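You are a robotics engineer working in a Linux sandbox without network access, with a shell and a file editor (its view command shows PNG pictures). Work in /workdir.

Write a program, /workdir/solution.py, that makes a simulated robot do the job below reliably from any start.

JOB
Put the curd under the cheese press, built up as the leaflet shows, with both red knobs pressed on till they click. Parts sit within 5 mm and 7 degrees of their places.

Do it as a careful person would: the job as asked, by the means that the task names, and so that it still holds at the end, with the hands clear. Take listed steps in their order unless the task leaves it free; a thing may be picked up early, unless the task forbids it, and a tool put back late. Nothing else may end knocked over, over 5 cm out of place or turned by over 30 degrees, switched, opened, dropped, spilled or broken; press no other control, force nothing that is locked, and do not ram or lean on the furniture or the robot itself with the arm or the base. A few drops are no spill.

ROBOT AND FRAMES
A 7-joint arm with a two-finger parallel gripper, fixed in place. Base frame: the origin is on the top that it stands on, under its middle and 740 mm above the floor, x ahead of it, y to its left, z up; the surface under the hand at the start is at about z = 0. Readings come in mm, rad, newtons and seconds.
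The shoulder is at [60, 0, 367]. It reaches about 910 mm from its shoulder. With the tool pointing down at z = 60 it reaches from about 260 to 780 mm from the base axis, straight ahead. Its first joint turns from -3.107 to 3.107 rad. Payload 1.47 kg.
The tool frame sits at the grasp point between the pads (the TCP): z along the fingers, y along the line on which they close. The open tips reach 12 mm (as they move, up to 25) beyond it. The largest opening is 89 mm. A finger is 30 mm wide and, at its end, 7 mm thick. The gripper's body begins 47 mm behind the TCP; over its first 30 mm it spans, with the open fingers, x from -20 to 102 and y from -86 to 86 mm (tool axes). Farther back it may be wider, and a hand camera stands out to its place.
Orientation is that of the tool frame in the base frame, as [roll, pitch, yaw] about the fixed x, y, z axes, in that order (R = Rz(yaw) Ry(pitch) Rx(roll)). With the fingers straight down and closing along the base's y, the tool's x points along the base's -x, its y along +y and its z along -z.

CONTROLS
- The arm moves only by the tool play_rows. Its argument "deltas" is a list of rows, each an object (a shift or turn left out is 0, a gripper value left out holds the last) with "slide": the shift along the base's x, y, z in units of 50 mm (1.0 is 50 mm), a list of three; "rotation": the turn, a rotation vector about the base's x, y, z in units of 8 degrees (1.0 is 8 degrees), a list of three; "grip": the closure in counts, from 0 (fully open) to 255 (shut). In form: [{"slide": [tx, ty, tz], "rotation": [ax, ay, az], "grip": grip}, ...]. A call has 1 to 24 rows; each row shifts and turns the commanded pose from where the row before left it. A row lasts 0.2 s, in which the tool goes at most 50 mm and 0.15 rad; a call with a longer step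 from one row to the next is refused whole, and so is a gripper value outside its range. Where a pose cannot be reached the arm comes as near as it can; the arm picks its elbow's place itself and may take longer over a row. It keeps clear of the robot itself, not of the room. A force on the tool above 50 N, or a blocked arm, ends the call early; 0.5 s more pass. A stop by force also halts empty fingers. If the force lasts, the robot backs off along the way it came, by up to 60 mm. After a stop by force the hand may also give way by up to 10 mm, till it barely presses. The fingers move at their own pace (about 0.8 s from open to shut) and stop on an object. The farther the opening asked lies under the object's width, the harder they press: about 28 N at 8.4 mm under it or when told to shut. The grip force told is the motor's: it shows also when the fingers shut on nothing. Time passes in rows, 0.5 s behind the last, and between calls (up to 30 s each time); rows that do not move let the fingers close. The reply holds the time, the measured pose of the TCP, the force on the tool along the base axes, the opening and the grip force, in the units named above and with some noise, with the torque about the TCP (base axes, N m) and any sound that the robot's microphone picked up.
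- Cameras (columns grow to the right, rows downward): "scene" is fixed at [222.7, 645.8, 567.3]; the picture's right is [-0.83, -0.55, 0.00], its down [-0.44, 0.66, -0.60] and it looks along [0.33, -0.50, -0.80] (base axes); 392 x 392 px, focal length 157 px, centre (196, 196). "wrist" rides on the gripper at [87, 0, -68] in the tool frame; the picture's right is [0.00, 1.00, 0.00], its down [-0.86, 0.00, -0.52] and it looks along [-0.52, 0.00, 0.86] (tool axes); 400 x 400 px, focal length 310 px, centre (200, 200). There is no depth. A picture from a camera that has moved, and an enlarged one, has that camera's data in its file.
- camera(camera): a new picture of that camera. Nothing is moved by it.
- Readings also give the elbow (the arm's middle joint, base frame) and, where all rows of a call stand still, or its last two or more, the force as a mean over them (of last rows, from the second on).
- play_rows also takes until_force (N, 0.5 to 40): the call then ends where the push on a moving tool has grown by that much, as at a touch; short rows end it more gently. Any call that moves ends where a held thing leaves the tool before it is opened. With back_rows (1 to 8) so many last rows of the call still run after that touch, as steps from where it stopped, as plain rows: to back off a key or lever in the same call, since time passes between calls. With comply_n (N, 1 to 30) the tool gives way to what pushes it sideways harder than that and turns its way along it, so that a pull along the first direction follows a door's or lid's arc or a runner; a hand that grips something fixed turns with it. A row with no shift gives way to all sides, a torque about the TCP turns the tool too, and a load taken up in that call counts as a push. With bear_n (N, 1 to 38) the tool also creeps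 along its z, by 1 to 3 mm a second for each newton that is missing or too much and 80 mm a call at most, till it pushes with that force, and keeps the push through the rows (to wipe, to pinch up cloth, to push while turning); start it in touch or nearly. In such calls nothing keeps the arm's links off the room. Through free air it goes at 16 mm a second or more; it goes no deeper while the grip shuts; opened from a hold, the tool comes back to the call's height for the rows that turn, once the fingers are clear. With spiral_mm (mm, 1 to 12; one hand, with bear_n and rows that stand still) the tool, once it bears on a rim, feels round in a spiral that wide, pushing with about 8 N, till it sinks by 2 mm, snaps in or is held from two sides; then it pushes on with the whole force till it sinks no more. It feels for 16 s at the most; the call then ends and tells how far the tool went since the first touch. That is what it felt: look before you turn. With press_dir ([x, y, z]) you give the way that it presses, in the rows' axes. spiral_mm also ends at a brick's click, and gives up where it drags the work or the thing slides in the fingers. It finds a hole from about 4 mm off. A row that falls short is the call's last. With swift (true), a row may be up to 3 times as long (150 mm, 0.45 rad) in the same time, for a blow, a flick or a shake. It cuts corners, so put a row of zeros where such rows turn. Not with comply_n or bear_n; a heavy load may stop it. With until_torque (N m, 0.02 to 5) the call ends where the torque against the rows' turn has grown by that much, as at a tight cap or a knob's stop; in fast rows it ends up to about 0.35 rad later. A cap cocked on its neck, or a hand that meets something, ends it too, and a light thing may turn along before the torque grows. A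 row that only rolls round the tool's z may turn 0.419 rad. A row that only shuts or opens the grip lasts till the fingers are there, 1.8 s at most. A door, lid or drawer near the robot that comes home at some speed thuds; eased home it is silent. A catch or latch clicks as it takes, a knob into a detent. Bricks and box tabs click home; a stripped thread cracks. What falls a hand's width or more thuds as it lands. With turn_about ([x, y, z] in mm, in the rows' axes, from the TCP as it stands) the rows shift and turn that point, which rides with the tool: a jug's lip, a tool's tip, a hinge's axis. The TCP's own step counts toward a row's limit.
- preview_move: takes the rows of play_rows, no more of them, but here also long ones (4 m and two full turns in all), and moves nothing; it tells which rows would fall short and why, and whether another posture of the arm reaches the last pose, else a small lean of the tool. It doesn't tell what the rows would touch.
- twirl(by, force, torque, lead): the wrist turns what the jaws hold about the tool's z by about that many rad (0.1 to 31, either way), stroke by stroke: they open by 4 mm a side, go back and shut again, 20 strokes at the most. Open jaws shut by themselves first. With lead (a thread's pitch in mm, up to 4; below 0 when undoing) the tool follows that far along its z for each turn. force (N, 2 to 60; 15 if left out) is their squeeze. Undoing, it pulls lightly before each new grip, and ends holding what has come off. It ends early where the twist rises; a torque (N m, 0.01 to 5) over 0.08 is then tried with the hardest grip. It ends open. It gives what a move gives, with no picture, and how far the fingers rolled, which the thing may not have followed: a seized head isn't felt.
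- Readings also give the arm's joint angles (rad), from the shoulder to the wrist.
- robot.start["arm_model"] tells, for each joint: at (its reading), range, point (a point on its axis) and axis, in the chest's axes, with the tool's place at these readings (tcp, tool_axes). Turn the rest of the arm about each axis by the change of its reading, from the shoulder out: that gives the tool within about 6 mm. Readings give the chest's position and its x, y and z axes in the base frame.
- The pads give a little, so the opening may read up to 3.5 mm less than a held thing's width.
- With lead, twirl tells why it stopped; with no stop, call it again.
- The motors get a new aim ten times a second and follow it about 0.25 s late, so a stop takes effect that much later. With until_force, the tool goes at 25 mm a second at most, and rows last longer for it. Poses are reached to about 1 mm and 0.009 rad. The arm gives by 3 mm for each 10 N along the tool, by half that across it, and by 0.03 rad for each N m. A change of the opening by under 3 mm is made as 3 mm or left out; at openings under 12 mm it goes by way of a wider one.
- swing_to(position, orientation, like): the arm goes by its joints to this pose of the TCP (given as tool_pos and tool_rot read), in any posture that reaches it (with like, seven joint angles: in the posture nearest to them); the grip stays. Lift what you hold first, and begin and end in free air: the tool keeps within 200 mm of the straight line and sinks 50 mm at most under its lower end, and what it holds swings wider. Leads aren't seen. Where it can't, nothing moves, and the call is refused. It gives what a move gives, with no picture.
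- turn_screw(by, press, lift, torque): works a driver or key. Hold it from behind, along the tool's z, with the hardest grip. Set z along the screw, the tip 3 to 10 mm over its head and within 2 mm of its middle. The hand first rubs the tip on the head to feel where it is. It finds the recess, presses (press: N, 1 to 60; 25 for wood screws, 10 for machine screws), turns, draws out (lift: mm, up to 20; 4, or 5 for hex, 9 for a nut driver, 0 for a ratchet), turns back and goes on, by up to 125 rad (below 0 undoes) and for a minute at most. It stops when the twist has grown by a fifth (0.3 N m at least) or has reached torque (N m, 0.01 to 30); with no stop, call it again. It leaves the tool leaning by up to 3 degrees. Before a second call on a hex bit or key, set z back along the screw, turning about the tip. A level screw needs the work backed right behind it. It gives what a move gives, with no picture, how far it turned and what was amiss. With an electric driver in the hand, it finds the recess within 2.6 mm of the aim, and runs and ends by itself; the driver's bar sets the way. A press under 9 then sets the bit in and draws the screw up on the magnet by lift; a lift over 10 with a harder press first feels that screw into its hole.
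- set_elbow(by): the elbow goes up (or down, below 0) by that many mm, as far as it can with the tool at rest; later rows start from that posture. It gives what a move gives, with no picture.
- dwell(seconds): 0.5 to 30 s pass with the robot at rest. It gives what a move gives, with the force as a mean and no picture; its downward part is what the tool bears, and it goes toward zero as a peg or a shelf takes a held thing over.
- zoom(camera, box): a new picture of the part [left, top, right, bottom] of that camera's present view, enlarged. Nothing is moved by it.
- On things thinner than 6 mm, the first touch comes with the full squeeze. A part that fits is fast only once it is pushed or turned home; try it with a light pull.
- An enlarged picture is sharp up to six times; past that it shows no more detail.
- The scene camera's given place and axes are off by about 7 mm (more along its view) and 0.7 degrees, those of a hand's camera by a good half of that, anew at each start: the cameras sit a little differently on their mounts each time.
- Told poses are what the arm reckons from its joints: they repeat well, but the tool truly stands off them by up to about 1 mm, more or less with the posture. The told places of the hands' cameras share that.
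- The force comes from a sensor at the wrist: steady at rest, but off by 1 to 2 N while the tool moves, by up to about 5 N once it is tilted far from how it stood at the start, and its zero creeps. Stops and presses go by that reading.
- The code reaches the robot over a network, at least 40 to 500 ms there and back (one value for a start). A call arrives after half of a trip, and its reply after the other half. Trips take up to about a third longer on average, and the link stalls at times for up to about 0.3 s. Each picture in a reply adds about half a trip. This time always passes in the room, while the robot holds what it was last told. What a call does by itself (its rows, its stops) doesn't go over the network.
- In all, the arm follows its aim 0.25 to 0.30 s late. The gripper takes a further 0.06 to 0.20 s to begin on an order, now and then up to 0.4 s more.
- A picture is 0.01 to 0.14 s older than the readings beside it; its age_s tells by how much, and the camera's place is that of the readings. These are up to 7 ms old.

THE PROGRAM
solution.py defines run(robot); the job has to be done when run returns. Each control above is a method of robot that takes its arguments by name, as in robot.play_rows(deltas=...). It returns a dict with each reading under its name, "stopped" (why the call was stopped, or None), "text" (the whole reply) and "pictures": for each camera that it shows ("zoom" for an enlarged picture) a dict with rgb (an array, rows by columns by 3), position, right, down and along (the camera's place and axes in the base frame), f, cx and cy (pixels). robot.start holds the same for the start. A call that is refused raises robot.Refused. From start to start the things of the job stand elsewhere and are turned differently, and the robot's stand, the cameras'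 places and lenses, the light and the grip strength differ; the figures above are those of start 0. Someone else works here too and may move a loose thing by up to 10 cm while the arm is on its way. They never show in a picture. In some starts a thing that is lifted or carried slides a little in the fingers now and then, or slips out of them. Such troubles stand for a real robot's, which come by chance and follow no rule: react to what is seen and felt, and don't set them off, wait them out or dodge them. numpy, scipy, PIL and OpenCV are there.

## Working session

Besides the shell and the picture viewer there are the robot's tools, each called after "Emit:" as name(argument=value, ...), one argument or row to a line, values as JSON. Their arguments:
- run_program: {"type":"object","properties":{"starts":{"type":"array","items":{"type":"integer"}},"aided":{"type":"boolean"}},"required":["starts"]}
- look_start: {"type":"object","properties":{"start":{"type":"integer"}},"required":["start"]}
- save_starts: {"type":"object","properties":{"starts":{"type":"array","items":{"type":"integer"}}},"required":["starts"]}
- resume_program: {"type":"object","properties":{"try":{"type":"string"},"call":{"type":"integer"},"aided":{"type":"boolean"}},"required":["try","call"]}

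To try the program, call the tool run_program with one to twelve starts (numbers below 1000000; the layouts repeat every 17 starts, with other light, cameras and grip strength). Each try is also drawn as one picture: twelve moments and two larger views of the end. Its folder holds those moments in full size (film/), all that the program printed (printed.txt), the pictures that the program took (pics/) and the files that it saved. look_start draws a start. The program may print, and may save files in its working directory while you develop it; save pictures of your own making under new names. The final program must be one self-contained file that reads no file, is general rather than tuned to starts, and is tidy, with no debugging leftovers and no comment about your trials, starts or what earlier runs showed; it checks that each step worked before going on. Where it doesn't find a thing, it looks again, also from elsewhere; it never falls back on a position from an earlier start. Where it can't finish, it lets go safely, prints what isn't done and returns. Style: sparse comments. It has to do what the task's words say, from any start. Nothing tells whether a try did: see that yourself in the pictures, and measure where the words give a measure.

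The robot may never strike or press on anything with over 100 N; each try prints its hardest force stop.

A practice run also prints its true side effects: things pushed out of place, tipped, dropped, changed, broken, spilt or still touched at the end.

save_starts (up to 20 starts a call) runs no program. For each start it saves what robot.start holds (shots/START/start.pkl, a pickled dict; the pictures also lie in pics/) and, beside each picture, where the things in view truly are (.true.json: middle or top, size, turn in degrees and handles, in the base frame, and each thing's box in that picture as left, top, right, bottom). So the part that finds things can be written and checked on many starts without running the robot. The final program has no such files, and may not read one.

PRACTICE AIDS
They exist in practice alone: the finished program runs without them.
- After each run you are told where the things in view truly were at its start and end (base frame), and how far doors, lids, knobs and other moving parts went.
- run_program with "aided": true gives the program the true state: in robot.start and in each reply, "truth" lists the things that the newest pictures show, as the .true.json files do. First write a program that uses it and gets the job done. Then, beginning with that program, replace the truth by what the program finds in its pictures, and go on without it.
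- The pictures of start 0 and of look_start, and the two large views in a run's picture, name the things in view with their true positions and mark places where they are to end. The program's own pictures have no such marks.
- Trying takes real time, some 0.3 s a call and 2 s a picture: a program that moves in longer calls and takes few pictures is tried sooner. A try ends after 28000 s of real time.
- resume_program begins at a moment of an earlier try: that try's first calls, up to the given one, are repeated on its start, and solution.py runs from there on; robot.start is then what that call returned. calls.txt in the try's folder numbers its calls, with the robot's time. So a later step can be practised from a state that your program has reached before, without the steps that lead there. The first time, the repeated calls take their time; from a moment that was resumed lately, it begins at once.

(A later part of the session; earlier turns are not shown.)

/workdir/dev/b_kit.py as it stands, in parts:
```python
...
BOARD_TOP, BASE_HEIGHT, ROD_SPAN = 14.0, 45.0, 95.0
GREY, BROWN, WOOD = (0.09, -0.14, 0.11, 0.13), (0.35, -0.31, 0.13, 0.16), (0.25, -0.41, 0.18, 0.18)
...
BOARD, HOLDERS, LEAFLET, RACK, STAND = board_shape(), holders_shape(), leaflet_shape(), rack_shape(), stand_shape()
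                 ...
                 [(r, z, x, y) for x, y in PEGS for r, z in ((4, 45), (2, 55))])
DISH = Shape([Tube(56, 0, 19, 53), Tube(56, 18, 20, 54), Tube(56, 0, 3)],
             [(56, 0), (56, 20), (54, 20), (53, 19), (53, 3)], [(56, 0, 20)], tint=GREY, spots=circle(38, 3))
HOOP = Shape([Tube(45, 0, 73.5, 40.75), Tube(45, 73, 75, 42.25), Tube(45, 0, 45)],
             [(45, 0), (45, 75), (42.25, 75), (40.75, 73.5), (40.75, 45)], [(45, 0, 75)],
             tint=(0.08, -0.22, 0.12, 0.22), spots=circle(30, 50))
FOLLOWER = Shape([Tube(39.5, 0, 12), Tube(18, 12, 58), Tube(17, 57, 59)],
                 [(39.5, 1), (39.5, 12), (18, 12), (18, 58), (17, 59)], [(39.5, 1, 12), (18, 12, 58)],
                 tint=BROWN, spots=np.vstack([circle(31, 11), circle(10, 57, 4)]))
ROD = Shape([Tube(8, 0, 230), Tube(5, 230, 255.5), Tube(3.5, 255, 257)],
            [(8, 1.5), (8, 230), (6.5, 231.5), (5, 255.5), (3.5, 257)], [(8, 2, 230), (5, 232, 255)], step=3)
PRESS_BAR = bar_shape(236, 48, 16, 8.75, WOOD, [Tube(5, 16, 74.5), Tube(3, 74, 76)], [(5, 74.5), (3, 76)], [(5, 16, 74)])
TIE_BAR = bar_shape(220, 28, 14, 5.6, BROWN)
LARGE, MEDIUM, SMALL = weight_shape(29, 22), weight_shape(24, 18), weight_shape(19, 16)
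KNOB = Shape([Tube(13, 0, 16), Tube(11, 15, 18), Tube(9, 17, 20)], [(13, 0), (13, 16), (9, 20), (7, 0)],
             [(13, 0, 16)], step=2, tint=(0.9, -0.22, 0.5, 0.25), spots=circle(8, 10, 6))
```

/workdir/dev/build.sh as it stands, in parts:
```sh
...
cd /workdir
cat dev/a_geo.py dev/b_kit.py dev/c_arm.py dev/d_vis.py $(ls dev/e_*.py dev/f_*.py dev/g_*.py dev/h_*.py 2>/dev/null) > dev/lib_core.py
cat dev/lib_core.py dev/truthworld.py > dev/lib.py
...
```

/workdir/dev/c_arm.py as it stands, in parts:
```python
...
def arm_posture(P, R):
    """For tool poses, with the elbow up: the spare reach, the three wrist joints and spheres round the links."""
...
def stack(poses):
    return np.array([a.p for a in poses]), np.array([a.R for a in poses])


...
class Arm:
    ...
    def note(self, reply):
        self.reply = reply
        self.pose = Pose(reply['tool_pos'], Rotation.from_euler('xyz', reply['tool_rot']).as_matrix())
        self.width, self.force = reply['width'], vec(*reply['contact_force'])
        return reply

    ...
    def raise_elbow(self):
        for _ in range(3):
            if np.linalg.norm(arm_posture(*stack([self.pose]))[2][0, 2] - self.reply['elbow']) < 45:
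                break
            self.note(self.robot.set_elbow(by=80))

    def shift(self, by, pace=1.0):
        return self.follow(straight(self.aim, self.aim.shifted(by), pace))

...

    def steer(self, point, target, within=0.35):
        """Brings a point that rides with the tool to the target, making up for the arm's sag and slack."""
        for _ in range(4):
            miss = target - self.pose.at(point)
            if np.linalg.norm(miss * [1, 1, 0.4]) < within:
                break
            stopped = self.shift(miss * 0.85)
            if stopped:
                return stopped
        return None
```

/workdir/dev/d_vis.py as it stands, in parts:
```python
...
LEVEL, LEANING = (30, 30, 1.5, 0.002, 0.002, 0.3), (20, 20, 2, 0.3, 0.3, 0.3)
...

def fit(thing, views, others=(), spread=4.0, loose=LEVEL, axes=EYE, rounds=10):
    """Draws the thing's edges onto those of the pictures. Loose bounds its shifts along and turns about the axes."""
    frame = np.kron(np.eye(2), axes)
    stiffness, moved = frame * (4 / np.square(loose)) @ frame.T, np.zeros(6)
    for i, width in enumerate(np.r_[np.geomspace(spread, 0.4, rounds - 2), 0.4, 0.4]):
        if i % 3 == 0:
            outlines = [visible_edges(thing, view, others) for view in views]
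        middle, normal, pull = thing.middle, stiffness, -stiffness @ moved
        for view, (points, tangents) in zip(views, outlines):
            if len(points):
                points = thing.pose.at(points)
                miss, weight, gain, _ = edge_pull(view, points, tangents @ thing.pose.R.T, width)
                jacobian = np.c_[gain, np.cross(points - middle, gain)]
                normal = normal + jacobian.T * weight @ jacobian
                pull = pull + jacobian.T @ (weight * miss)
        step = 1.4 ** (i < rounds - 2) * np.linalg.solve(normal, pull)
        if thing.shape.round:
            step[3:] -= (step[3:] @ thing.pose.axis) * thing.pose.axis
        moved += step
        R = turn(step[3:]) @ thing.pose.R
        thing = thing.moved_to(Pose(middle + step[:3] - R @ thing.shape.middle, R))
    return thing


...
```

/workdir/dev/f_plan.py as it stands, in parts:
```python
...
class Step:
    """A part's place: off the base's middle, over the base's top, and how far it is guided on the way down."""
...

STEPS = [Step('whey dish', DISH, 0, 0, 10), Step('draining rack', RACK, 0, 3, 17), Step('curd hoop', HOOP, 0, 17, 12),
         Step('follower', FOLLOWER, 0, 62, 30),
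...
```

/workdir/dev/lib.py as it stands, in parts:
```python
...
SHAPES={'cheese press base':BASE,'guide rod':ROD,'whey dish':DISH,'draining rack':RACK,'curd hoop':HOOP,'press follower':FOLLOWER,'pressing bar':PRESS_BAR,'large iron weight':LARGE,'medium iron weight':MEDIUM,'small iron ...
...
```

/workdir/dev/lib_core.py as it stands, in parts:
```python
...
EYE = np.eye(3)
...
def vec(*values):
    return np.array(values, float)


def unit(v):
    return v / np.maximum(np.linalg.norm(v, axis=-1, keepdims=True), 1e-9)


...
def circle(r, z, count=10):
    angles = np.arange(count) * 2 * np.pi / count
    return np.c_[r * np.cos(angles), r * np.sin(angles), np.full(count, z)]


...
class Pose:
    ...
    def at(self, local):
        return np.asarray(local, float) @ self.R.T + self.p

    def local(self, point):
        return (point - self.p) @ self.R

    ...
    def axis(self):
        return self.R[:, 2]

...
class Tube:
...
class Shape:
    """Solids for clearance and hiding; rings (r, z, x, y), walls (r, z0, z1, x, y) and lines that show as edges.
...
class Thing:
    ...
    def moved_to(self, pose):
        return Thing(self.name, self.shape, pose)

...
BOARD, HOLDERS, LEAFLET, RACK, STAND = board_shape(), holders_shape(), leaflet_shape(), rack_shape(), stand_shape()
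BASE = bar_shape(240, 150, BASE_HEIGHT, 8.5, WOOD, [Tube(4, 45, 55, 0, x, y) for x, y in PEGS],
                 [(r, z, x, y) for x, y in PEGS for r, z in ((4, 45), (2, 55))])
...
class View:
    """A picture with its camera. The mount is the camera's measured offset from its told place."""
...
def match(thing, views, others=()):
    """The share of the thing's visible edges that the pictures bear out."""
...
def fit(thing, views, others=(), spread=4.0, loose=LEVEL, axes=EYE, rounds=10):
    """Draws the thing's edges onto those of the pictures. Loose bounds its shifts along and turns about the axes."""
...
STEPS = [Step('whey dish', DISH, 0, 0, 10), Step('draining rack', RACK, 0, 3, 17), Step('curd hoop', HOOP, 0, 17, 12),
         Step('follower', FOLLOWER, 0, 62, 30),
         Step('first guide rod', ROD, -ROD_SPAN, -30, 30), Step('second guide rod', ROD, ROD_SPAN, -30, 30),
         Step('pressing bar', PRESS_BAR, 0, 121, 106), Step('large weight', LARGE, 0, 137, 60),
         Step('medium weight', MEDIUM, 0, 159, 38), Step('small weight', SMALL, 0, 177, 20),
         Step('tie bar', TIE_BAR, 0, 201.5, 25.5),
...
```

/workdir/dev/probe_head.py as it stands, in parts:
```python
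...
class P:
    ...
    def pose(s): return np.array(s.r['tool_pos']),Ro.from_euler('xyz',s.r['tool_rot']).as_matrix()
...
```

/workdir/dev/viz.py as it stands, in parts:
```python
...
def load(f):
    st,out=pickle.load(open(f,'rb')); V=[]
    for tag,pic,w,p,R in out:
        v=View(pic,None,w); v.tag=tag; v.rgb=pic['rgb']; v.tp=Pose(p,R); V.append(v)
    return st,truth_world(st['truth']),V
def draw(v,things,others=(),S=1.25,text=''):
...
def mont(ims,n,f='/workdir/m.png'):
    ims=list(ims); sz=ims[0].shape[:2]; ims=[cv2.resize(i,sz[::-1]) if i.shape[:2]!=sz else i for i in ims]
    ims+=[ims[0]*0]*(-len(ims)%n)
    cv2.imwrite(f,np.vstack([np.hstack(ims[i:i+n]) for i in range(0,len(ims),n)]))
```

```bash
cd /workdir/dev; cat z_dev.py truthworld.py viz.py t_plan2.py t_why.py; ls ../runs; ls ../runs/011_start9
```

```text
import pickle,traceback,time,os
np.set_printoptions(suppress=True,precision=2,linewidth=170)
LOG=open('log.txt','w'); PICS=[]; CUR={}
def log(*a):
    b=CUR.get('b'); print(f"{b.arm.reply['clock']:6.1f}" if b else '',*a,file=LOG,flush=True)
def tru(thing):
    L=[t for t in CUR.get('truth',[]) if SHAPES.get(t['name']) is thing.shape]
    if not L or thing.pose is None: return ''
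    t=min(L,key=lambda t:np.linalg.norm(thing.middle-t['centre'])); return f"err{thing.middle-t['centre']} tilt {np.degrees(thing.pose.tilt):.1f}/{t['tilt']}"
class Spy:
    def __init__(s,r): s.r=r; s.start=r.start; s.Refused=r.Refused; s.n=0
    def __getattr__(s,name):
        def call(**k):
            rep=getattr(s.r,name)(**k); s.n+=1
            if rep.get('truth'): CUR['truth']=rep['truth']
            if name in('camera','zoom'): CUR['pic']=list(rep['pictures'].values())[0]
            extra={a:b for a,b in rep.items() if a not in('stopped','text','clock','tool_pos','tool_rot','contact_force','moment','width','grasp_force','joint angles','elbow','truth','pictures','chest position','chest axes') and b}
            if rep.get('stopped') or extra or 'sound' in rep['text']: log('   #',s.n,name,'STOP' if rep.get('stopped') else '',rep.get('stopped'),extra,rep['contact_force'],rep['tool_pos'],[l for l in rep['text'].split('\n') if 'sound' in l])
            CUR['n']=s.n
            return rep
        return call
def wrapm(cls,name,after=None,before=None):
    f=getattr(cls,name)
    def g(self,*a,**k):
        if before: before(self,*a,**k)
        r=f(self,*a,**k)
        if after: after(self,r,*a,**k)
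        return r
    setattr(cls,name,g)
def snap(tag,b,things):
    v=CUR['view']; PICS.append((tag,CUR['pic'],b.arm.width,(b.mount.p,b.mount.R),[(t.name,t.pose.p,t.pose.R) for t in things if t.pose is not None],[(t.name,t.pose.p,t.pose.R) for t in b.things()+([b.held] if b.held else [])],CUR.get('truth'),(b.arm.pose.p,b.arm.pose.R)))
    return f"pic{len(PICS)-1} "+' '.join(f"like {likeness(t,[v],[o for o in b.things(t)+([b.held] if b.held and t is not b.held else [])]):.2f} {tru(t)}" for t in things if t.pose is not None)
wrapm(Bench,'picture',lambda s,r,*a,**k:CUR.__setitem__('view',r))
wrapm(Bench,'survey',lambda s,r:log('survey mount',s.mount.p,[p.name for p in s.parts if p.pose is None],[(p.name[:12],np.round(s.board.pose.local(p.middle)).tolist(),round(np.degrees(p.pose.tilt))) for p in s.parts if p.pose is not None and (p.pose.tilt>0.05 or p.shape is KNOB)]))
wrapm(Bench,'confirm',lambda s,r,p:log('  confirm',r,snap('confirm',s,[p])))
wrapm(Bench,'seek',lambda s,r,p:log('  found',p.name,p.middle),lambda s,p:log('  SEEK',p.name))
wrapm(Builder,'pick',lambda s,r,n,f:log(f"  picked #{CUR['n']} direct={r[1]} cost {r[0].cost:.0f} pitch {np.degrees(r[0].hold.pitch):.0f} aside {r[0].hold.aside} width {s.arm.width} force {s.arm.force}"),lambda s,n,f:log('PICK',STEPS[n].name,f"#{CUR['n']}"))
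def mh(s,r,g=(),*a):
    d=CUR['ih'].inverse()@s.in_hand
    log('  held',snap('held',s,[s.held,*g]),'d',s.in_hand.p-CUR['ih'].p,np.degrees(turn_between(CUR['ih'].R,s.in_hand.R)),'guides',*[x.pose.at(UP*x.shape.height)-y for x,y in zip(g,CUR['g'])])
wrapm(Builder,'measure_held',mh,lambda s,g=(),*a:CUR.update(ih=s.in_hand,g=[x.pose.at(UP*x.shape.height) for x in g]))
wrapm(Arm,'steer',lambda s,r,p,t,*a:log('  steer',CUR['n']-CUR['n0'],t-s.pose.at(p),'rot',np.degrees(turn_between(s.pose.R,s.aim.R))),lambda s,*a:CUR.update(n0=CUR['n']))
wrapm(Builder,'insert',lambda s,r,n,g:log('  inserted',(s.arm.pose@s.in_hand).p-s.place_of(n).p,s.arm.force))
wrapm(Builder,'in_place',lambda s,r,n:log('  in_place',r,snap('placed',s,[s.parts[n]]),'off',s.base.pose.local(s.parts[n].middle)-s.parts[n].shape.middle-[STEPS[n].x,0,45+STEPS[n].seat]))
def run(robot):
    b=Builder(Spy(robot)); CUR['b']=b; CUR['n']=0
    try: b.build(); print('done',b.done)
    except Exception as e:
        log(traceback.format_exc()); print('FAILED at',b.done,repr(e))
    pickle.dump(PICS,open('pics.pkl','wb'))
SHAPES={'cheese press base':BASE,'guide rod':ROD,'whey dish':DISH,'draining rack':RACK,'curd hoop':HOOP,'press follower':FOLLOWER,'pressing bar':PRESS_BAR,'large iron weight':LARGE,'medium iron weight':MEDIUM,'small iron weight':SMALL,'top tie bar':TIE_BAR,'rod end knob':KNOB}
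def truth_world(L):
    out=[]
    base=[t for t in L if t['name']=='cheese press base'][0]; rods=[t for t in L if t['name']=='guide rod']
    yaw=np.radians(base['yaw'])
    if len(rods)==2:
        d=np.array(rods[1]['centre'])-rods[0]['centre']; yaw=np.arctan2(d[1],d[0])
    F=Pose(base['centre'][:2]+[0],spin(yaw)); out.append(Thing('board',BOARD,F))
    for t in L:
        if t['name'] in SHAPES:
            sh=SHAPES[t['name']]; R=spin(np.radians(t['yaw'])); c=np.array(t['centre'])
            if t['tilt']:
                l=F.local(c); o=np.array([max(abs(l[0])-390,0)*np.sign(l[0]),max(l[1]-100,0)+min(l[1]+220,0),0])
                o=F.R@unit(o+[0,1e-6,0]); a=np.radians(t['tilt']); R=leaning_to(o*np.sin(a)+UP*np.cos(a))@R
            out.append(Thing(t['name'],sh,Pose(c-R@sh.middle,R)))
        elif 'leaflet' in t['name']:
            R=spin(np.radians(t['yaw'])); out.append(Thing('leaflet',LEAFLET,Pose(np.array(t['centre'])*[1,1,0]-R@[0,96,0],R)))
    return out+[Thing('holders',HOLDERS,F)]
from lib import *
import pickle,glob
np.set_printoptions(suppress=True,precision=2,linewidth=150)
def load(f):
    st,out=pickle.load(open(f,'rb')); V=[]
    for tag,pic,w,p,R in out:
        v=View(pic,None,w); v.tag=tag; v.rgb=pic['rgb']; v.tp=Pose(p,R); V.append(v)
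    return st,truth_world(st['truth']),V
def draw(v,things,others=(),S=1.25,text=''):
    im=cv2.resize(np.ascontiguousarray(v.rgb[...,::-1]),None,fx=S,fy=S,interpolation=cv2.INTER_CUBIC)
    for t in things:
        P,T=visible_edges(t,v,[o for o in others if o is not t])
        if not len(P): continue
        P=t.pose.at(P); q=edge_pull(v,P,T@t.pose.R.T,0.5)[3]
        for (a,b),qq in zip((v.project(P)[0]+0.5)*S-0.5,q):
            cv2.circle(im,(int(round(a*8)),int(round(b*8))),8,(0,255,0) if qq>0.4 else (255,0,255),-1,cv2.LINE_AA,3)
    cv2.putText(im,text,(3,14),0,0.5,(0,255,255),1,cv2.LINE_AA)
    return im
def mont(ims,n,f='/workdir/m.png'):
    ims=list(ims); sz=ims[0].shape[:2]; ims=[cv2.resize(i,sz[::-1]) if i.shape[:2]!=sz else i for i in ims]
    ims+=[ims[0]*0]*(-len(ims)%n)
    cv2.imwrite(f,np.vstack([np.hstack(ims[i:i+n]) for i in range(0,len(ims),n)]))
from t_why import *
import time
for s in map(int,sys.argv[1:]):
    W,board,base,parts,goals=setup(s); o=f'{s}'; t0=time.time()
    fixed=[t for t in W if t not in parts]; moved=set()
    def world(k,j): return fixed+[p.moved_to(g) if n<k else p for n,(p,g) in enumerate(zip(parts,goals)) if n!=j]
    def stage(j,k):
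        global o
        p=parts[j]; t1=time.time()
        g=better_place(p,Picks(p,world(k,j)),free_spots(p.shape,board,world(k,j)+world(j,j)),j in moved)
        if not g: o+=f' |@{k} p{j} none {time.time()-t1:.0f}s'; return False
        moved.add(j)
        o+=f' |@{k} p{j} t{np.degrees(p.pose.tilt):.0f}>{np.degrees(g.goal.tilt):.0f} c{g.cost:.0f} w{g.hold.width:.0f} a{g.hold.aside} hand{np.degrees(np.arcsin(g.tool.R[2,0])):.0f}>{np.degrees(np.arcsin((g.goal@g.hold.tool).R[2,0])):.0f} at{np.round(board.pose.local(g.goal.p)[:2])} {time.time()-t1:.0f}s'
        t=g.goal.tilt; m=g.goal.at(p.shape.middle)*[1,1,0]
        if t<1: p.pose=Pose(m+[0,0,14],spin(g.goal.yaw))
        elif t>2.5: p.pose=Pose(m+[0,0,14+p.shape.height],hand_turn(0))
        else: R=leaning_to(unit(g.goal.axis*[1,1,0])); p.pose=Pose(m+[0,0,14+p.shape.width]-R@p.shape.middle,R)
        return True
    for k,st in enumerate(STEPS):
        if k in(4,5,6,7):
            for j in range(k+1,13):
                late=Picks(parts[j],world(j,j)).ease()
                if late>11 and j not in moved:
                    c=[Picks(parts[j],world(n,j)).ease() for n in range(k,min(8,j))]
                    if c[0]+5<late and c[0]<min(c)+1: o+=f' [{np.round(c)} {late:.0f}]'; stage(j,k)
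        for n in range(5):
            p=parts[k]; g=Picks(p,world(k,k)).towards(lookalikes(p.shape,goals[k]),st.guided+25,st.pitches)
            if g:
                if g.cost>15: o+=f' |p{k} direct c{g.cost:.0f} a{g.hold.aside}'
                break
            if not stage(k,k): o+=f' FAIL{k}'; break
        parts[k].pose=goals[k]
    print(o,f'{time.time()-t0:.0f}s',flush=True)
from viz import *
import sys
Ls=pickle.load(open('layouts.pkl','rb'))
def setup(s):
    W=truth_world(Ls[s]); board=W[0]; base=[t for t in W if t.shape is BASE][0]; W.append(Thing('stand',STAND,Pose())); parts=[]
    for st in STEPS:
        parts.append(min([t for t in W if t.shape is st.shape and t not in parts],key=lambda t:base.pose.local(t.middle)[0]))
    return W,board,base,parts,[Pose(base.pose.at([st.x,0,45+st.seat]),W[0].pose.R) for st in STEPS]
if __name__=='__main__':
  for s,j in ((3,12),(4,12),(6,12),(7,7),(8,11),(12,12),(14,12),(15,11),(15,12)):
    W,board,base,parts,goals=setup(s); p=parts[j]; L=[t for t in W if t.shape is LEAFLET][0]
    print(s,j,'B',board.pose.local(p.middle),'axis',p.pose.axis@board.pose.R,'leaf',L.pose.local(p.middle),'robot',board.pose.local(SHOULDER)[:2],'r',round(radius(p.middle)))
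    for k in (4,6,7):
        for q,g in zip(parts[:k],goals): q.pose=g
        O=[t for t in W if t is not p]; C=[(h,a@h.tool) for h in HOLDS[p.shape] for a in lookalikes(p.shape,p.pose)]; C=[c for c in C if c[1].R[2,2]<-0.2]
        sp=hand_spheres(opening_for(C[0][0].width,3),C[0][0].width); P,R=stack([c[1] for c in C])
        g=clearance(P,R,sp,O); g2=clearance(P-85*R[:,:,2],R,sp,O); g3=clearance(P+30*UP,R,sp,O); n=np.minimum(np.minimum(g,g2),g3).argmax(); T=C[n][1]
        pts=np.vstack([T.at(sp[:,:3]),arm_posture(P[n:n+1],R[n:n+1])[2][0]]); rad=np.r_[sp[:,3],arm_posture(P[n:n+1],R[n:n+1])[3]]
        d=sorted([((t.distance(pts)-rad).min().round(1),t.name[:12],int((t.distance(pts)-rad).argmin())) for t in O])[:3]
        print('   k',k,'gaps',g[n].round(1),g2[n].round(1),g3[n].round(1),'tilt',round(np.degrees(np.arccos(-R[n,2,2]))),'cam',round(np.degrees(np.arcsin(R[n,2,0]))),[(float(a),b,c) for a,b,c in d])
002_start1
003_start0
004_start0
005_start0
006_start0
007_start6
009_start0
009_start15
009_start6
010_start19
010_start20
010_start24
010_start25
010_start27
010_start29
010_start30
010_start31
010_start33
011_start9
calls.txt
film
film.png
log.txt
pics
pics.pkl
printed.txt
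solution.py
```

```bash
cd /workdir/runs/011_start9; grep -v '   #' log.txt | cut -c1-230; cat printed.txt | cut -c1-300 | head -20
```

```text
  74.2 survey mount [ 0.49  1.2  -0.5 ] [] [('first knob', [177.0, 7.0, 27.0], 0), ('second knob', [389.0, -38.0, 27.0], 0)]
  74.2 PICK whey dish #28
  84.3   confirm True pic0 like 0.63 err[-0.38  0.37  0.19] tilt 0.2/0
  87.5   steer 1 [-0.1   0.49  0.23] rot [-0.17 -0.23 -0.5 ]
  93.2   picked #37 direct=True cost 7 pitch -15 aside 0 width 4.8 force [-0.1  0.3 -1.4]
 100.8   held pic1 like 0.62 err[-2.78 -0.23 -0.99] tilt 1.1/1 like 0.76 err[-0.31  0.41 -0.05] tilt 0.0/0 d [-0.91 -0.75  1.32] [ 0.72 -0.55 -0.19] guides [ 0.09  0.08 -0.05]
 102.3   held pic2 like 0.59 err[-3.21  0.34 -1.37] tilt 0.2/1 like 0.74 err[-0.21  0.45 -0.18] tilt 0.0/0 d [ 0.04 -0.29  0.27] [ 0.14 -0.05 -0.03] guides [ 0.1   0.03 -0.13]
 103.3   steer 1 [0.11 0.1  0.08] rot [-0.12 -0.05 -0.39]
 106.5   inserted [ 0.33 -0.32 -1.37] [-0.4  0.1  0.6]
 109.4   in_place True pic3 like 0.64 err[-0.33  0.49  0.39] tilt 0.3/0 off [ 0.1  -2.87  0.08]
 109.4 PICK draining rack #48
 113.7   confirm True pic4 like 0.80 err[-0.37  0.49 -0.57] tilt 0.1/0
 116.4   steer 1 [-0.1   0.54  0.23] rot [-0.25  0.32  0.04]
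 122.1   picked #56 direct=True cost 7 pitch 0 aside 0 width 4.8 force [ 0.1  0.3 -0.7]
 128.6   held pic5 like 0.73 err[ 0.01 -0.51  0.11] tilt 0.3/0 like 0.54 err[-0.34  0.31  0.4 ] tilt 0.3/0 d [-0.48 -0.44 -0.68] [-0.05  0.04  0.01] guides [-0.01 -0.18  0.01]
 130.1   held pic6 like 0.72 err[-1.09 -0.47 -0.09] tilt 0.3/0 like 0.43 err[-0.63  0.35  0.42] tilt 0.3/0 d [ 0.25 -0.21  0.4 ] [-0.02  0.09  0.06] guides [-0.29  0.04  0.02]
 133.7   steer 4 [-0.33  0.65  0.11] rot [-0.2   0.17  0.19]
 137.3   inserted [0.83 0.15 0.39] [0.3 0.1 0.4]
 140.4   in_place True pic7 like 0.80 err[-0.75  0.44 -0.36] tilt 0.1/0 off [ 0.06 -3.46  0.33]
 140.4 PICK curd hoop #69
 146.9   confirm True pic8 like 0.77 err[-0.18  0.53  0.04] tilt 0.1/0
 153.1   steer 4 [0.2  0.62 0.25] rot [ 0.01 -0.01  0.07]
 158.8   picked #80 direct=True cost 2 pitch -7 aside 0 width 6.8 force [ 0.5  0.2 -3.4]
 162.9   held pic9 like 0.71 err[-0.66  0.62  0.18] tilt 0.1/0 like 0.52 err[-0.76  0.55 -0.35] tilt 0.1/0 d [-0.67 -0.43 -0.06] [-0.04  0.03  0.01] guides [-0.01  0.11  0.  ]
 164.4   held pic10 like 0.72 err[0.1  0.78 0.89] tilt 0.1/0 like 0.59 err[-0.79  0.64 -0.33] tilt 0.1/0 d [0.33 0.07 0.04] [-0.01  0.03  0.  ] guides [-0.03  0.09  0.02]
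 165.5   steer 1 [-0.19 -0.08 -0.09] rot [ 0.1  -0.02 -0.03]
 168.7   inserted [ 0.25 -0.15  1.28] [ 0.1  0.5 -2.5]
 171.8   in_place True pic11 like 0.78 err[-0.11  0.47  0.23] tilt 0.3/0 off [ 0.12 -4.09  1.41]
 171.8 PICK follower #89
 176.3   confirm True pic12 like 0.59 err[-0.6   0.92  0.13] tilt 0.1/0
 178.5   steer 0 [ 0.54 -0.09  0.11] rot [-0.18  0.04 -0.07]
 184.8   picked #96 direct=True cost 4 pitch 0 aside 0 width 35.6 force [ 0.1  0.3 -0.8]
 189.1   held pic13 like 0.62 err[-0.99  0.27  0.86] tilt 0.2/0 like 0.58 err[-0.23  0.59  0.24] tilt 0.3/0 d [ 0.08 -0.57  0.27] [ 0.01 -0.15  0.  ] guides [-0.12  0.12  0.01]
 190.5   held pic14 like 0.61 err[-0.6   0.46  0.06] tilt 0.2/0 like 0.24 err[-0.23  0.59  0.24] tilt 0.3/0 d [-0.11 -0.2  -0.1 ] [ 0.1   0.07 -0.  ] guides [0. 0. 0.]
 194.3   steer 4 [ 0.44  0.29 -0.45] rot [ 0.1  -0.19 -0.18]
 198.0   inserted [-0.45 -0.47  1.25] [0.2 0.3 0.6]
 201.1   in_place True pic15 like 0.69 err[-1.04 -0.08 -1.59] tilt 0.6/0 off [-0.42 -3.16 -0.41]
 201.1 PICK first guide rod #108
 208.2   confirm True pic16 like 0.54 err[-1.49 -0.19 -0.92] tilt 0.1/0
 211.4   steer 1 [-0.35  0.02  0.31] rot [-0.21  0.24  0.17]
 217.1   picked #116 direct=True cost 4 pitch -15 aside 0 width 16.0 force [ 0.2  0.1 -1.1]
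 220.2   held pic17 like 0.59 err[-2.23 -1.51 -2.83] tilt 1.2/0 like 0.86 err[-0.21  0.43 -0.19] tilt 0.0/0 d [ 2.36 -0.04  1.84] [-0.    1.14 -0.  ] guides [ 0.01 -0.01 -0.  ]
 221.6   held pic18 like 0.60 err[-4.09 -1.56 -3.79] tilt 1.0/0 like 0.77 err[-0.22  0.47 -0.19] tilt 0.0/0 d [ 0.03 -0.31  0.83] [ 0.12  0.56 -0.04] guides [-0.02  0.04 -0.01]
 225.2   steer 4 [-0.02 -0.5   0.02] rot [-0.12  0.43  0.15]
 228.9   inserted [0.32 0.5  2.28] [0.  0.3 0.6]
 231.8   in_place False pic19 like 0.74 err[-2.19 -0.37  0.22] tilt 1.1/0 off [-0.79  1.74  6.47]
 231.8 Traceback (most recent call last):
  File "solution.py", line 1521, in run
    try: b.build(); print('done',b.done)
         ~~~~~~~^^
  File "solution.py", line 1450, in build
    self.fit_part(n)
    ~~~~~~~~~~~~~^^^
  File "solution.py", line 1429, in fit_part
    raise Trouble('it does not sit in its place')
<run_path>.Trouble: it does not sit in its place

FAILED at 4 Trouble('it does not sit in its place')
```

View /workdir/runs/011_start9/film.png

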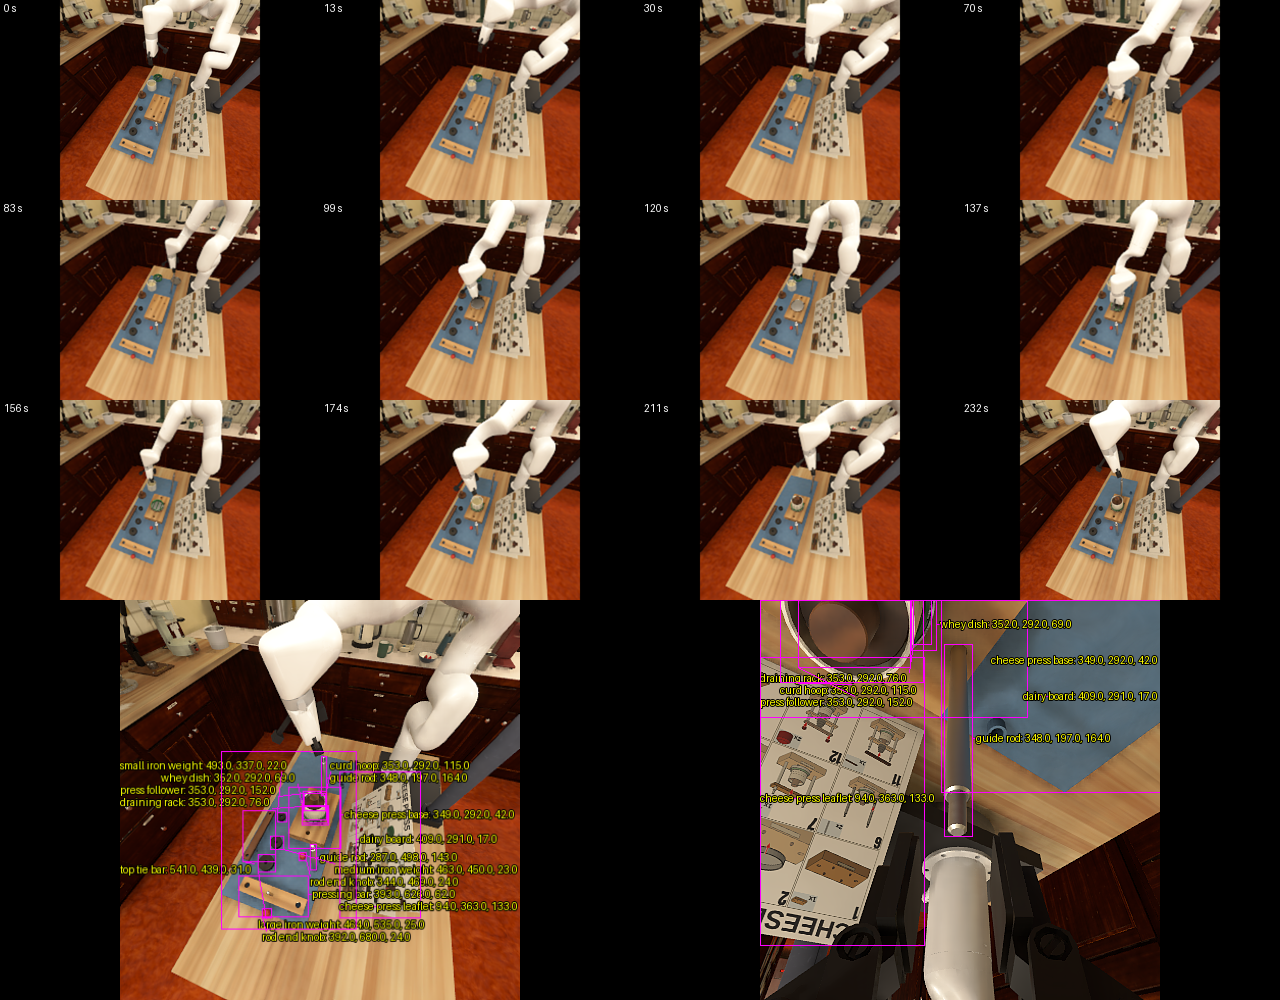

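```bash
cd /workdir/dev; cat > rp.py <<'E'
from viz import *
import sys
SH={s.name:s.shape for s in STEPS}; SH.update(board=BOARD,holders=HOLDERS,base=BASE,leaflet=LEAFLET,stand=STAND)
def pics(run):
    out=[]
    f=glob.glob(f'/workdir/runs/{run}*/pics.pkl')[0]
    for tag,pic,w,m,fitted,al,truth,tp in pickle.load(open(f,'rb')):
        v=View(pic,Pose(*m),w); v.rgb=pic['rgb']; v.tag=tag; v.truth=truth; v.tp=Pose(*tp); v.mount=Pose(*m)
        v.all=[Thing(n,SH[n],Pose(p,R)) for n,p,R in al]
        v.fitted=[next((t for t in v.all if t.name==n),None) or Thing(n,SH[n],Pose(p,R)) for n,p,R in fitted]
        out.append(v)
    return out
if __name__=='__main__':
    V=pics(sys.argv[1]); ids=list(map(int,sys.argv[2:]))
    n=min(3,len(ids))
    mont([draw(V[i],V[i].fitted,V[i].all,S=(1.25 if n>2 else 1.8)*400/V[i].size,text=f'{i} {V[i].tag}') for i in ids],n)
E
python rp.py 011 0 1 2 3 17 18
```

```text
(no output)
```

View /workdir/m.png

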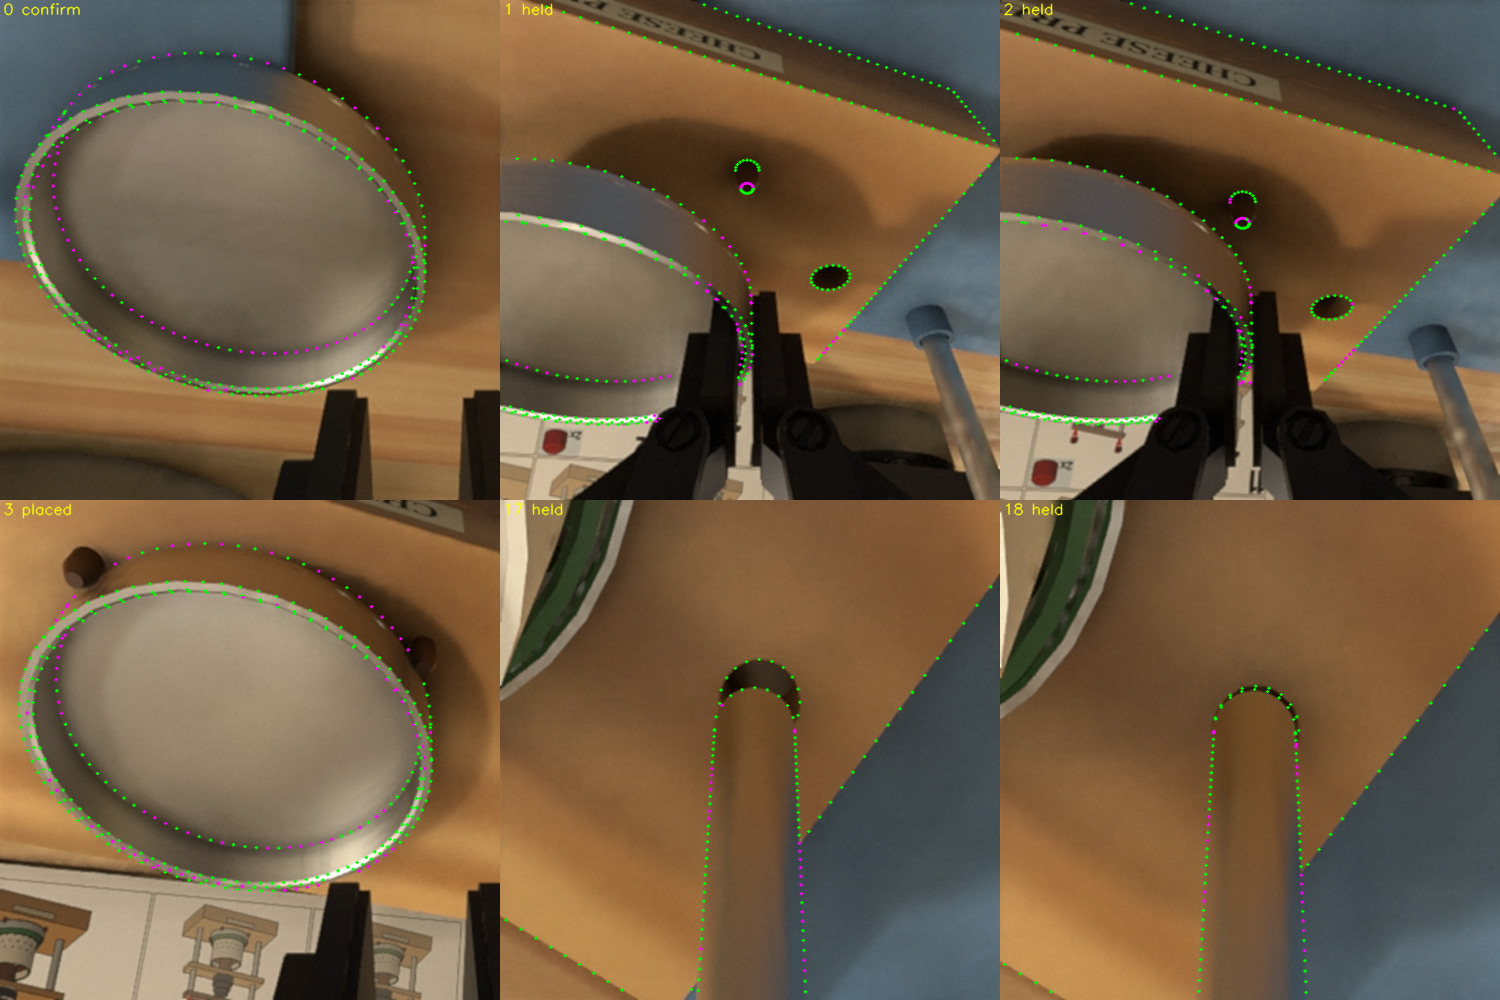

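```bash
cd /workdir/dev; cat > t_h.py <<'E'
from rp import *
V=pics('011')
def T(v,th):
    L=[t for t in v.truth if SHAPES.get(t['name']) is th.shape]; t=min(L,key=lambda t:np.linalg.norm(th.middle-t['centre'])); return np.array(t['centre']),t
for i in (1,2,5,6,9,10,13,14,17,18):
    v=V[i]; th=v.fitted[0]; c,t=T(v,th)
    print(i,th.name,'err tool',(th.middle-c)@v.tp.R,'mid tool',v.tp.local(th.middle),'axis',th.pose.axis@v.tp.R,t['tilt'],t['yaw'])
    if i in(1,2):
        O=[o for o in v.all if o is not th]
        for st in (Pose(c-th.pose.R@th.shape.middle,th.pose.R),):
            g=th.moved_to(st); print('  at truth',match(g,[v],O),match(th,[v],O))
            for loose in ((6,0.6,6,.03,.15,.05),(6,6,6,.03,.15,.05),(6,6,1,.01,.01,.05)):
                f=fit(g,[v],O,1.5,loose,v.tp.R); print('  ',loose,(f.middle-c)@v.tp.R,np.degrees(f.pose.tilt).round(1),match(f,[v],O).round(2))
E
python t_h.py
```

```text
1 whey dish err tool [-2.38 -0.53  1.67] mid tool [ -0.45 -54.12  24.14] axis [-0.25  0.01 -0.97] 1 -72.0
  at truth 0.4242238839314624 0.6233272023505255
   (6, 0.6, 6, 0.03, 0.15, 0.05) [-2.32 -0.55  1.6 ] 1.1 0.62
   (6, 6, 6, 0.03, 0.15, 0.05) [-2.32 -0.62  1.62] 1.2 0.62
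   (6, 6, 1, 0.01, 0.01, 0.05) [-1.98 -0.61  1.21] 1.2 0.63
2 whey dish err tool [-2.55 -1.22  2.07] mid tool [ -0.41 -54.39  24.4 ] axis [-0.25  0.02 -0.97] 1 -72.0
  at truth 0.40312205628256875 0.5900346639362803
   (6, 0.6, 6, 0.03, 0.15, 0.05) [-2.57 -1.08  2.1 ] 0.1 0.59
   (6, 6, 6, 0.03, 0.15, 0.05) [-2.4  -1.32  1.87] 0.4 0.59
   (6, 6, 1, 0.01, 0.01, 0.05) [-2.01 -1.3   1.41] 0.5 0.59
5 draining rack err tool [-0.51  0.02 -0.11] mid tool [-0.31 -0.4  20.89] axis [ 0.01  0.   -1.  ] 0 89.0
6 draining rack err tool [-0.49 -1.08  0.08] mid tool [-0.07 -0.61 21.29] axis [ 0.  0. -1.] 0 89.0
9 curd hoop err tool [-0.05 -0.9  -0.17] mid tool [  3.41 -41.83  39.76] axis [-0.13  0.   -0.99] 0 37.0
10 curd hoop err tool [ 0.49 -0.48 -0.97] mid tool [  3.71 -41.77  39.81] axis [-0.13  0.   -0.99] 0 37.0
13 follower err tool [-0.51 -0.9  -0.86] mid tool [ 0.17 -0.64 29.74] axis [ 0. -0. -1.] 0 23.0
14 follower err tool [-0.1  -0.76 -0.06] mid tool [ 0.02 -0.79 29.64] axis [ 0. -0. -1.] 0 23.0
17 first guide rod err tool [-1.89  0.01  3.42] mid tool [ 21.86  -0.29 100.88] axis [-0.27 -0.   -0.96] 0 102.0
18 first guide rod err tool [-3.09 -1.02  4.78] mid tool [ 20.67  -0.31 102.07] axis [-0.28  0.   -0.96] 0 102.0
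```

```bash
cd /workdir/dev; cat > t_h2.py <<'E'
from rp import *
V=pics('011')
def T(v,th):
    L=[t for t in v.truth if SHAPES.get(t['name']) is th.shape]; t=min(L,key=lambda t:np.linalg.norm(th.middle-t['centre'])); return np.array(t['centre']),t
v=V[2]; th=v.fitted[0]; c,t=T(v,th); print(t)
g=th.moved_to(Pose(c-th.pose.R@th.shape.middle,th.pose.R))
a=draw(v,[th],v.all,S=3.2)[330:1130,:800]; b=draw(v,[g],[],S=3.2)[330:1130,:800]
mont([a,b],2)
E
python t_h2.py
```

```text
{'name': 'whey dish', 'centre': [351.0, 291.0, 86.0], 'size': [112.0, 112.0, 20.0], 'yaw': -72.0, 'tilt': 1, 'foot_top_z': [75.0, 97.0]}
```

View /workdir/m.png

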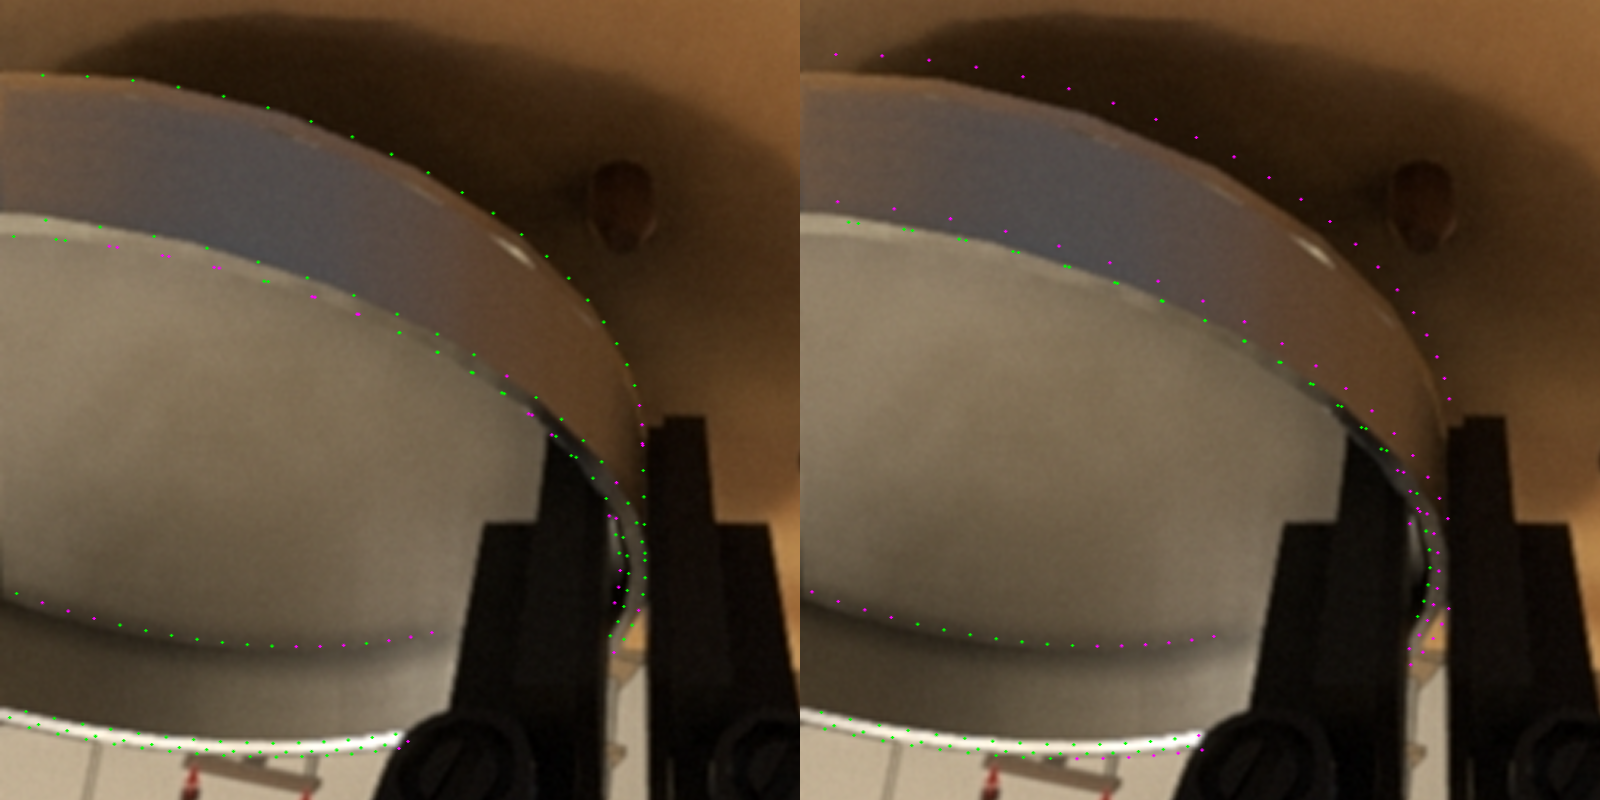

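```bash
cd /workdir/dev; cat > t_h3.py <<'E'
from rp import *
V=pics('011')
def T(v,th):
    L=[t for t in v.truth if SHAPES.get(t['name']) is th.shape]; t=min(L,key=lambda t:np.linalg.norm(th.middle-t['centre'])); return np.array(t['centre']),t
for rings in ([(56, 0), (56, 20), (54, 20), (53, 19), (53, 3)],[(55.1,0.9),(55.6,19.6),(53.4,19.6)],[(55.1,0.9),(55.8,19.5),(53.3,19.6)],[(55.1,0.9),(56,19.3),(53.3,19.6)],[(55.3,0.7),(55.8,19.8),(53.3,19.6)],[(54.8,1.2),(55.7,19.7),(53.3,19.7)]):
    sh=Shape([Tube(55.5, 1, 19, 53.5), Tube(54, 0, 3),Tube(55,18,20,54)],rings,[(56,3,19)])
    o=''
    for i in (0,1,2,3):
        v=V[i]; th=v.fitted[0]; c,t=T(v,th); O=[o for o in v.all if o is not th]
        f=fit(Thing('d',sh,th.pose),[v],O,2,(6,6,6,.1,.1,.05))
        e=f.middle-c; o+=f' | {e@unit(c-v.camera.p):.1f} {np.degrees(f.pose.tilt):.1f} {match(f,[v],O):.2f}'
    print(rings,o)
for i in (4,7,8,11,12,15):
        v=V[i]; th=v.fitted[0]; c,t=T(v,th); O=[o for o in v.all if o is not th]
        f=fit(th,[v],O,2,(6,6,6,.1,.1,.05))
        e=f.middle-c; print(th.name,f' | {e@unit(c-v.camera.p):.1f} {np.degrees(f.pose.tilt):.1f} {match(f,[v],O):.2f}',t['foot_top_z'])
print([t for t in V[19].truth if 'rod' in t['name']])
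E
python t_h3.py
```

```text
[(56, 0), (56, 20), (54, 20), (53, 19), (53, 3)]  | 0.2 0.1 0.63 | 2.8 1.3 0.62 | 3.4 0.3 0.59 | 0.0 0.3 0.65
[(55.1, 0.9), (55.6, 19.6), (53.4, 19.6)]  | -1.4 0.7 0.68 | -0.5 0.6 0.67 | -0.1 1.5 0.70 | -0.7 1.1 0.70
[(55.1, 0.9), (55.8, 19.5), (53.3, 19.6)]  | -1.2 0.9 0.66 | -0.5 0.6 0.66 | -0.3 1.6 0.68 | -0.4 1.1 0.68
[(55.1, 0.9), (56, 19.3), (53.3, 19.6)]  | -0.4 1.0 0.66 | -0.8 0.9 0.66 | -0.9 1.8 0.66 | 0.7 0.6 0.68
[(55.3, 0.7), (55.8, 19.8), (53.3, 19.6)]  | -0.8 0.9 0.67 | 0.4 0.6 0.69 | 0.7 0.9 0.69 | 0.3 0.7 0.67
[(54.8, 1.2), (55.7, 19.7), (53.3, 19.7)]  | -1.3 0.9 0.67 | 0.6 0.3 0.65 | 1.0 1.1 0.61 | -0.6 1.0 0.68
draining rack  | 0.4 0.1 0.80 [14.0, 40.0]
draining rack  | 0.1 0.1 0.80 [63.0, 89.0]
curd hoop  | 0.2 0.1 0.77 [14.0, 89.0]
curd hoop  | -0.2 0.3 0.78 [77.0, 152.0]
follower  | 1.1 1.0 0.61 [14.0, 73.0]
follower  | 1.9 0.6 0.69 [122.0, 181.0]
[{'name': 'guide rod', 'centre': [348.0, 197.0, 164.0], 'size': [16.0, 16.0, 257.0], 'yaw': 102.0, 'tilt': 0, 'foot_top_z': [35.0, 292.0]}, {'name': 'guide rod', 'centre': [287.0, 498.0, 143.0], 'size': [16.0, 16.0, 257.0], 'yaw': 89.0, 'tilt': 0, 'foot_top_z': [14.0, 271.0]}, {'name': 'rod end knob', 'centre': [344.0, 469.0, 24.0], 'size': [26.0, 26.0, 20.0], 'yaw': -89.0, 'tilt': 0, 'foot_top_z': [14.0, 34.0]}, {'name': 'rod end knob', 'centre': [392.0, 680.0, 24.0], 'size': [26.0, 26.0, 20.0], 'yaw': 55.0, 'tilt': 0, 'foot_top_z': [14.0, 34.0]}]
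```

```bash
cd /workdir/dev; python - <<'E'
import re
def sub(f,a,b,n=1):
    s=open(f).read(); assert a in s,(f,a); open(f,'w').write(s.replace(a,b,n))
sub('b_kit.py','''DISH = Shape([Tube(56, 0, 19, 53), Tube(56, 18, 20, 54), Tube(56, 0, 3)],
             [(56, 0), (56, 20), (54, 20), (53, 19), (53, 3)], [(56, 0, 20)], tint=GREY, spots=circle(38, 3))''',
'''DISH = Shape([Tube(55.6, 1, 19, 53.4), Tube(55, 18, 20, 54), Tube(54, 0, 4)],
             [(55.3, 0.7), (55.7, 19.8), (53.3, 19.6)], [(56, 3, 19)], tint=GREY, spots=circle(38, 4))''')
s=open('f_plan.py').read(); i=s.index('STEPS = [')
s=s[:i]+'''STEPS = [Step('whey dish', DISH, 0, 0, 10), Step('draining rack', RACK, 0, 4, 16), Step('curd hoop', HOOP, 0, 18, 12),
         Step('follower', FOLLOWER, 0, 63, 30),
         Step('first guide rod', ROD, -ROD_SPAN, -24, 24), Step('second guide rod', ROD, ROD_SPAN, -24, 24),
         Step('pressing bar', PRESS_BAR, 0, 122, 111), Step('large weight', LARGE, 0, 138, 60),
         Step('medium weight', MEDIUM, 0, 160, 38), Step('small weight', SMALL, 0, 178, 20),
         Step('tie bar', TIE_BAR, 0, 207.5, 25.5),
         Step('first knob', KNOB, -ROD_SPAN, 221.5, 11.5, (-0.3, 0.3)),
         Step('second knob', KNOB, ROD_SPAN, 221.5, 11.5, (-0.3, 0.3))]


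'''
open('f_plan.py','w').write(s)
sub('c_arm.py','''        for _ in range(3):
            if np.linalg.norm(arm_posture(*stack([self.pose]))[2][0, 2] - self.reply['elbow']) < 45:
                break
            self.note(self.robot.set_elbow(by=80))
''','''        for _ in range(3):
            elbow = vec(*self.reply['elbow'])
            if np.linalg.norm(arm_posture(*stack([self.pose]))[2][0, 2] - elbow) < 45:
                break
            if np.linalg.norm(self.note(self.robot.set_elbow(by=80))['elbow'] - elbow) < 20:
                break
''')
sub('c_arm.py','within=0.35','within=0.45')
sub('c_arm.py','''        for _ in range(4):
            miss = target''','''        for _ in range(3):
            miss = target''')
sub('d_vis.py','''def fit(thing, views, others=(), spread=4.0, loose=LEVEL, axes=EYE, rounds=10):
    """Draws the thing's edges onto those of the pictures. Loose bounds its shifts along and turns about the axes."""
    frame = np.kron(np.eye(2), axes)
''','''def fit(thing, views, others=(), spread=4.0, loose=LEVEL, axes=EYE, rounds=10, pivot=None):
    """Draws the thing's edges onto those of the pictures.

    Loose bounds the shifts of its pivot along the axes and its turns about them."""
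    frame, pivot = np.kron(np.eye(2), axes), thing.shape.middle if pivot is None else pivot
''')
sub('d_vis.py','middle, normal, pull = thing.middle,','middle, normal, pull = thing.pose.at(pivot),')
sub('d_vis.py','R @ thing.shape.middle, R))\n    return thing','R @ pivot, R))\n    return thing')
E
grep -n "Hold(" f_plan.py | head; grep -h "set_elbow" ../runs/011_start9/log.txt | head -3 | cut -c1-400; grep -n "set_elbow" ../runs/011_start9/calls.txt | head -20 | cut -c1-200
```

```text
22:        return [Hold(vec(*contact), width, frame @ hand_turn(yaw, pitch), bite, aside, cost + 0.25 * (bites[0] - bite))
   6.3    # 3 set_elbow  None {'out of reach, approached as far as the arm can': 'row 1'} [0.1, 0.2, -0.2] [458.0, 67.1, 360.2] []
   7.4    # 4 set_elbow  None {'out of reach, approached as far as the arm can': 'row 1'} [0.0, 0.1, -0.2] [458.0, 67.0, 360.4] []
   8.4    # 5 set_elbow  None {'out of reach, approached as far as the arm can': 'row 1'} [0.0, 0.2, -0.4] [458.0, 67.0, 360.3] []
3:3 7.4 s set_elbow
4:4 8.4 s set_elbow
5:5 9.3 s set_elbow
7:7 14.2 s set_elbow
8:8 15.3 s set_elbow
9:9 16.2 s set_elbow
40:40 100.8 s set_elbow
```

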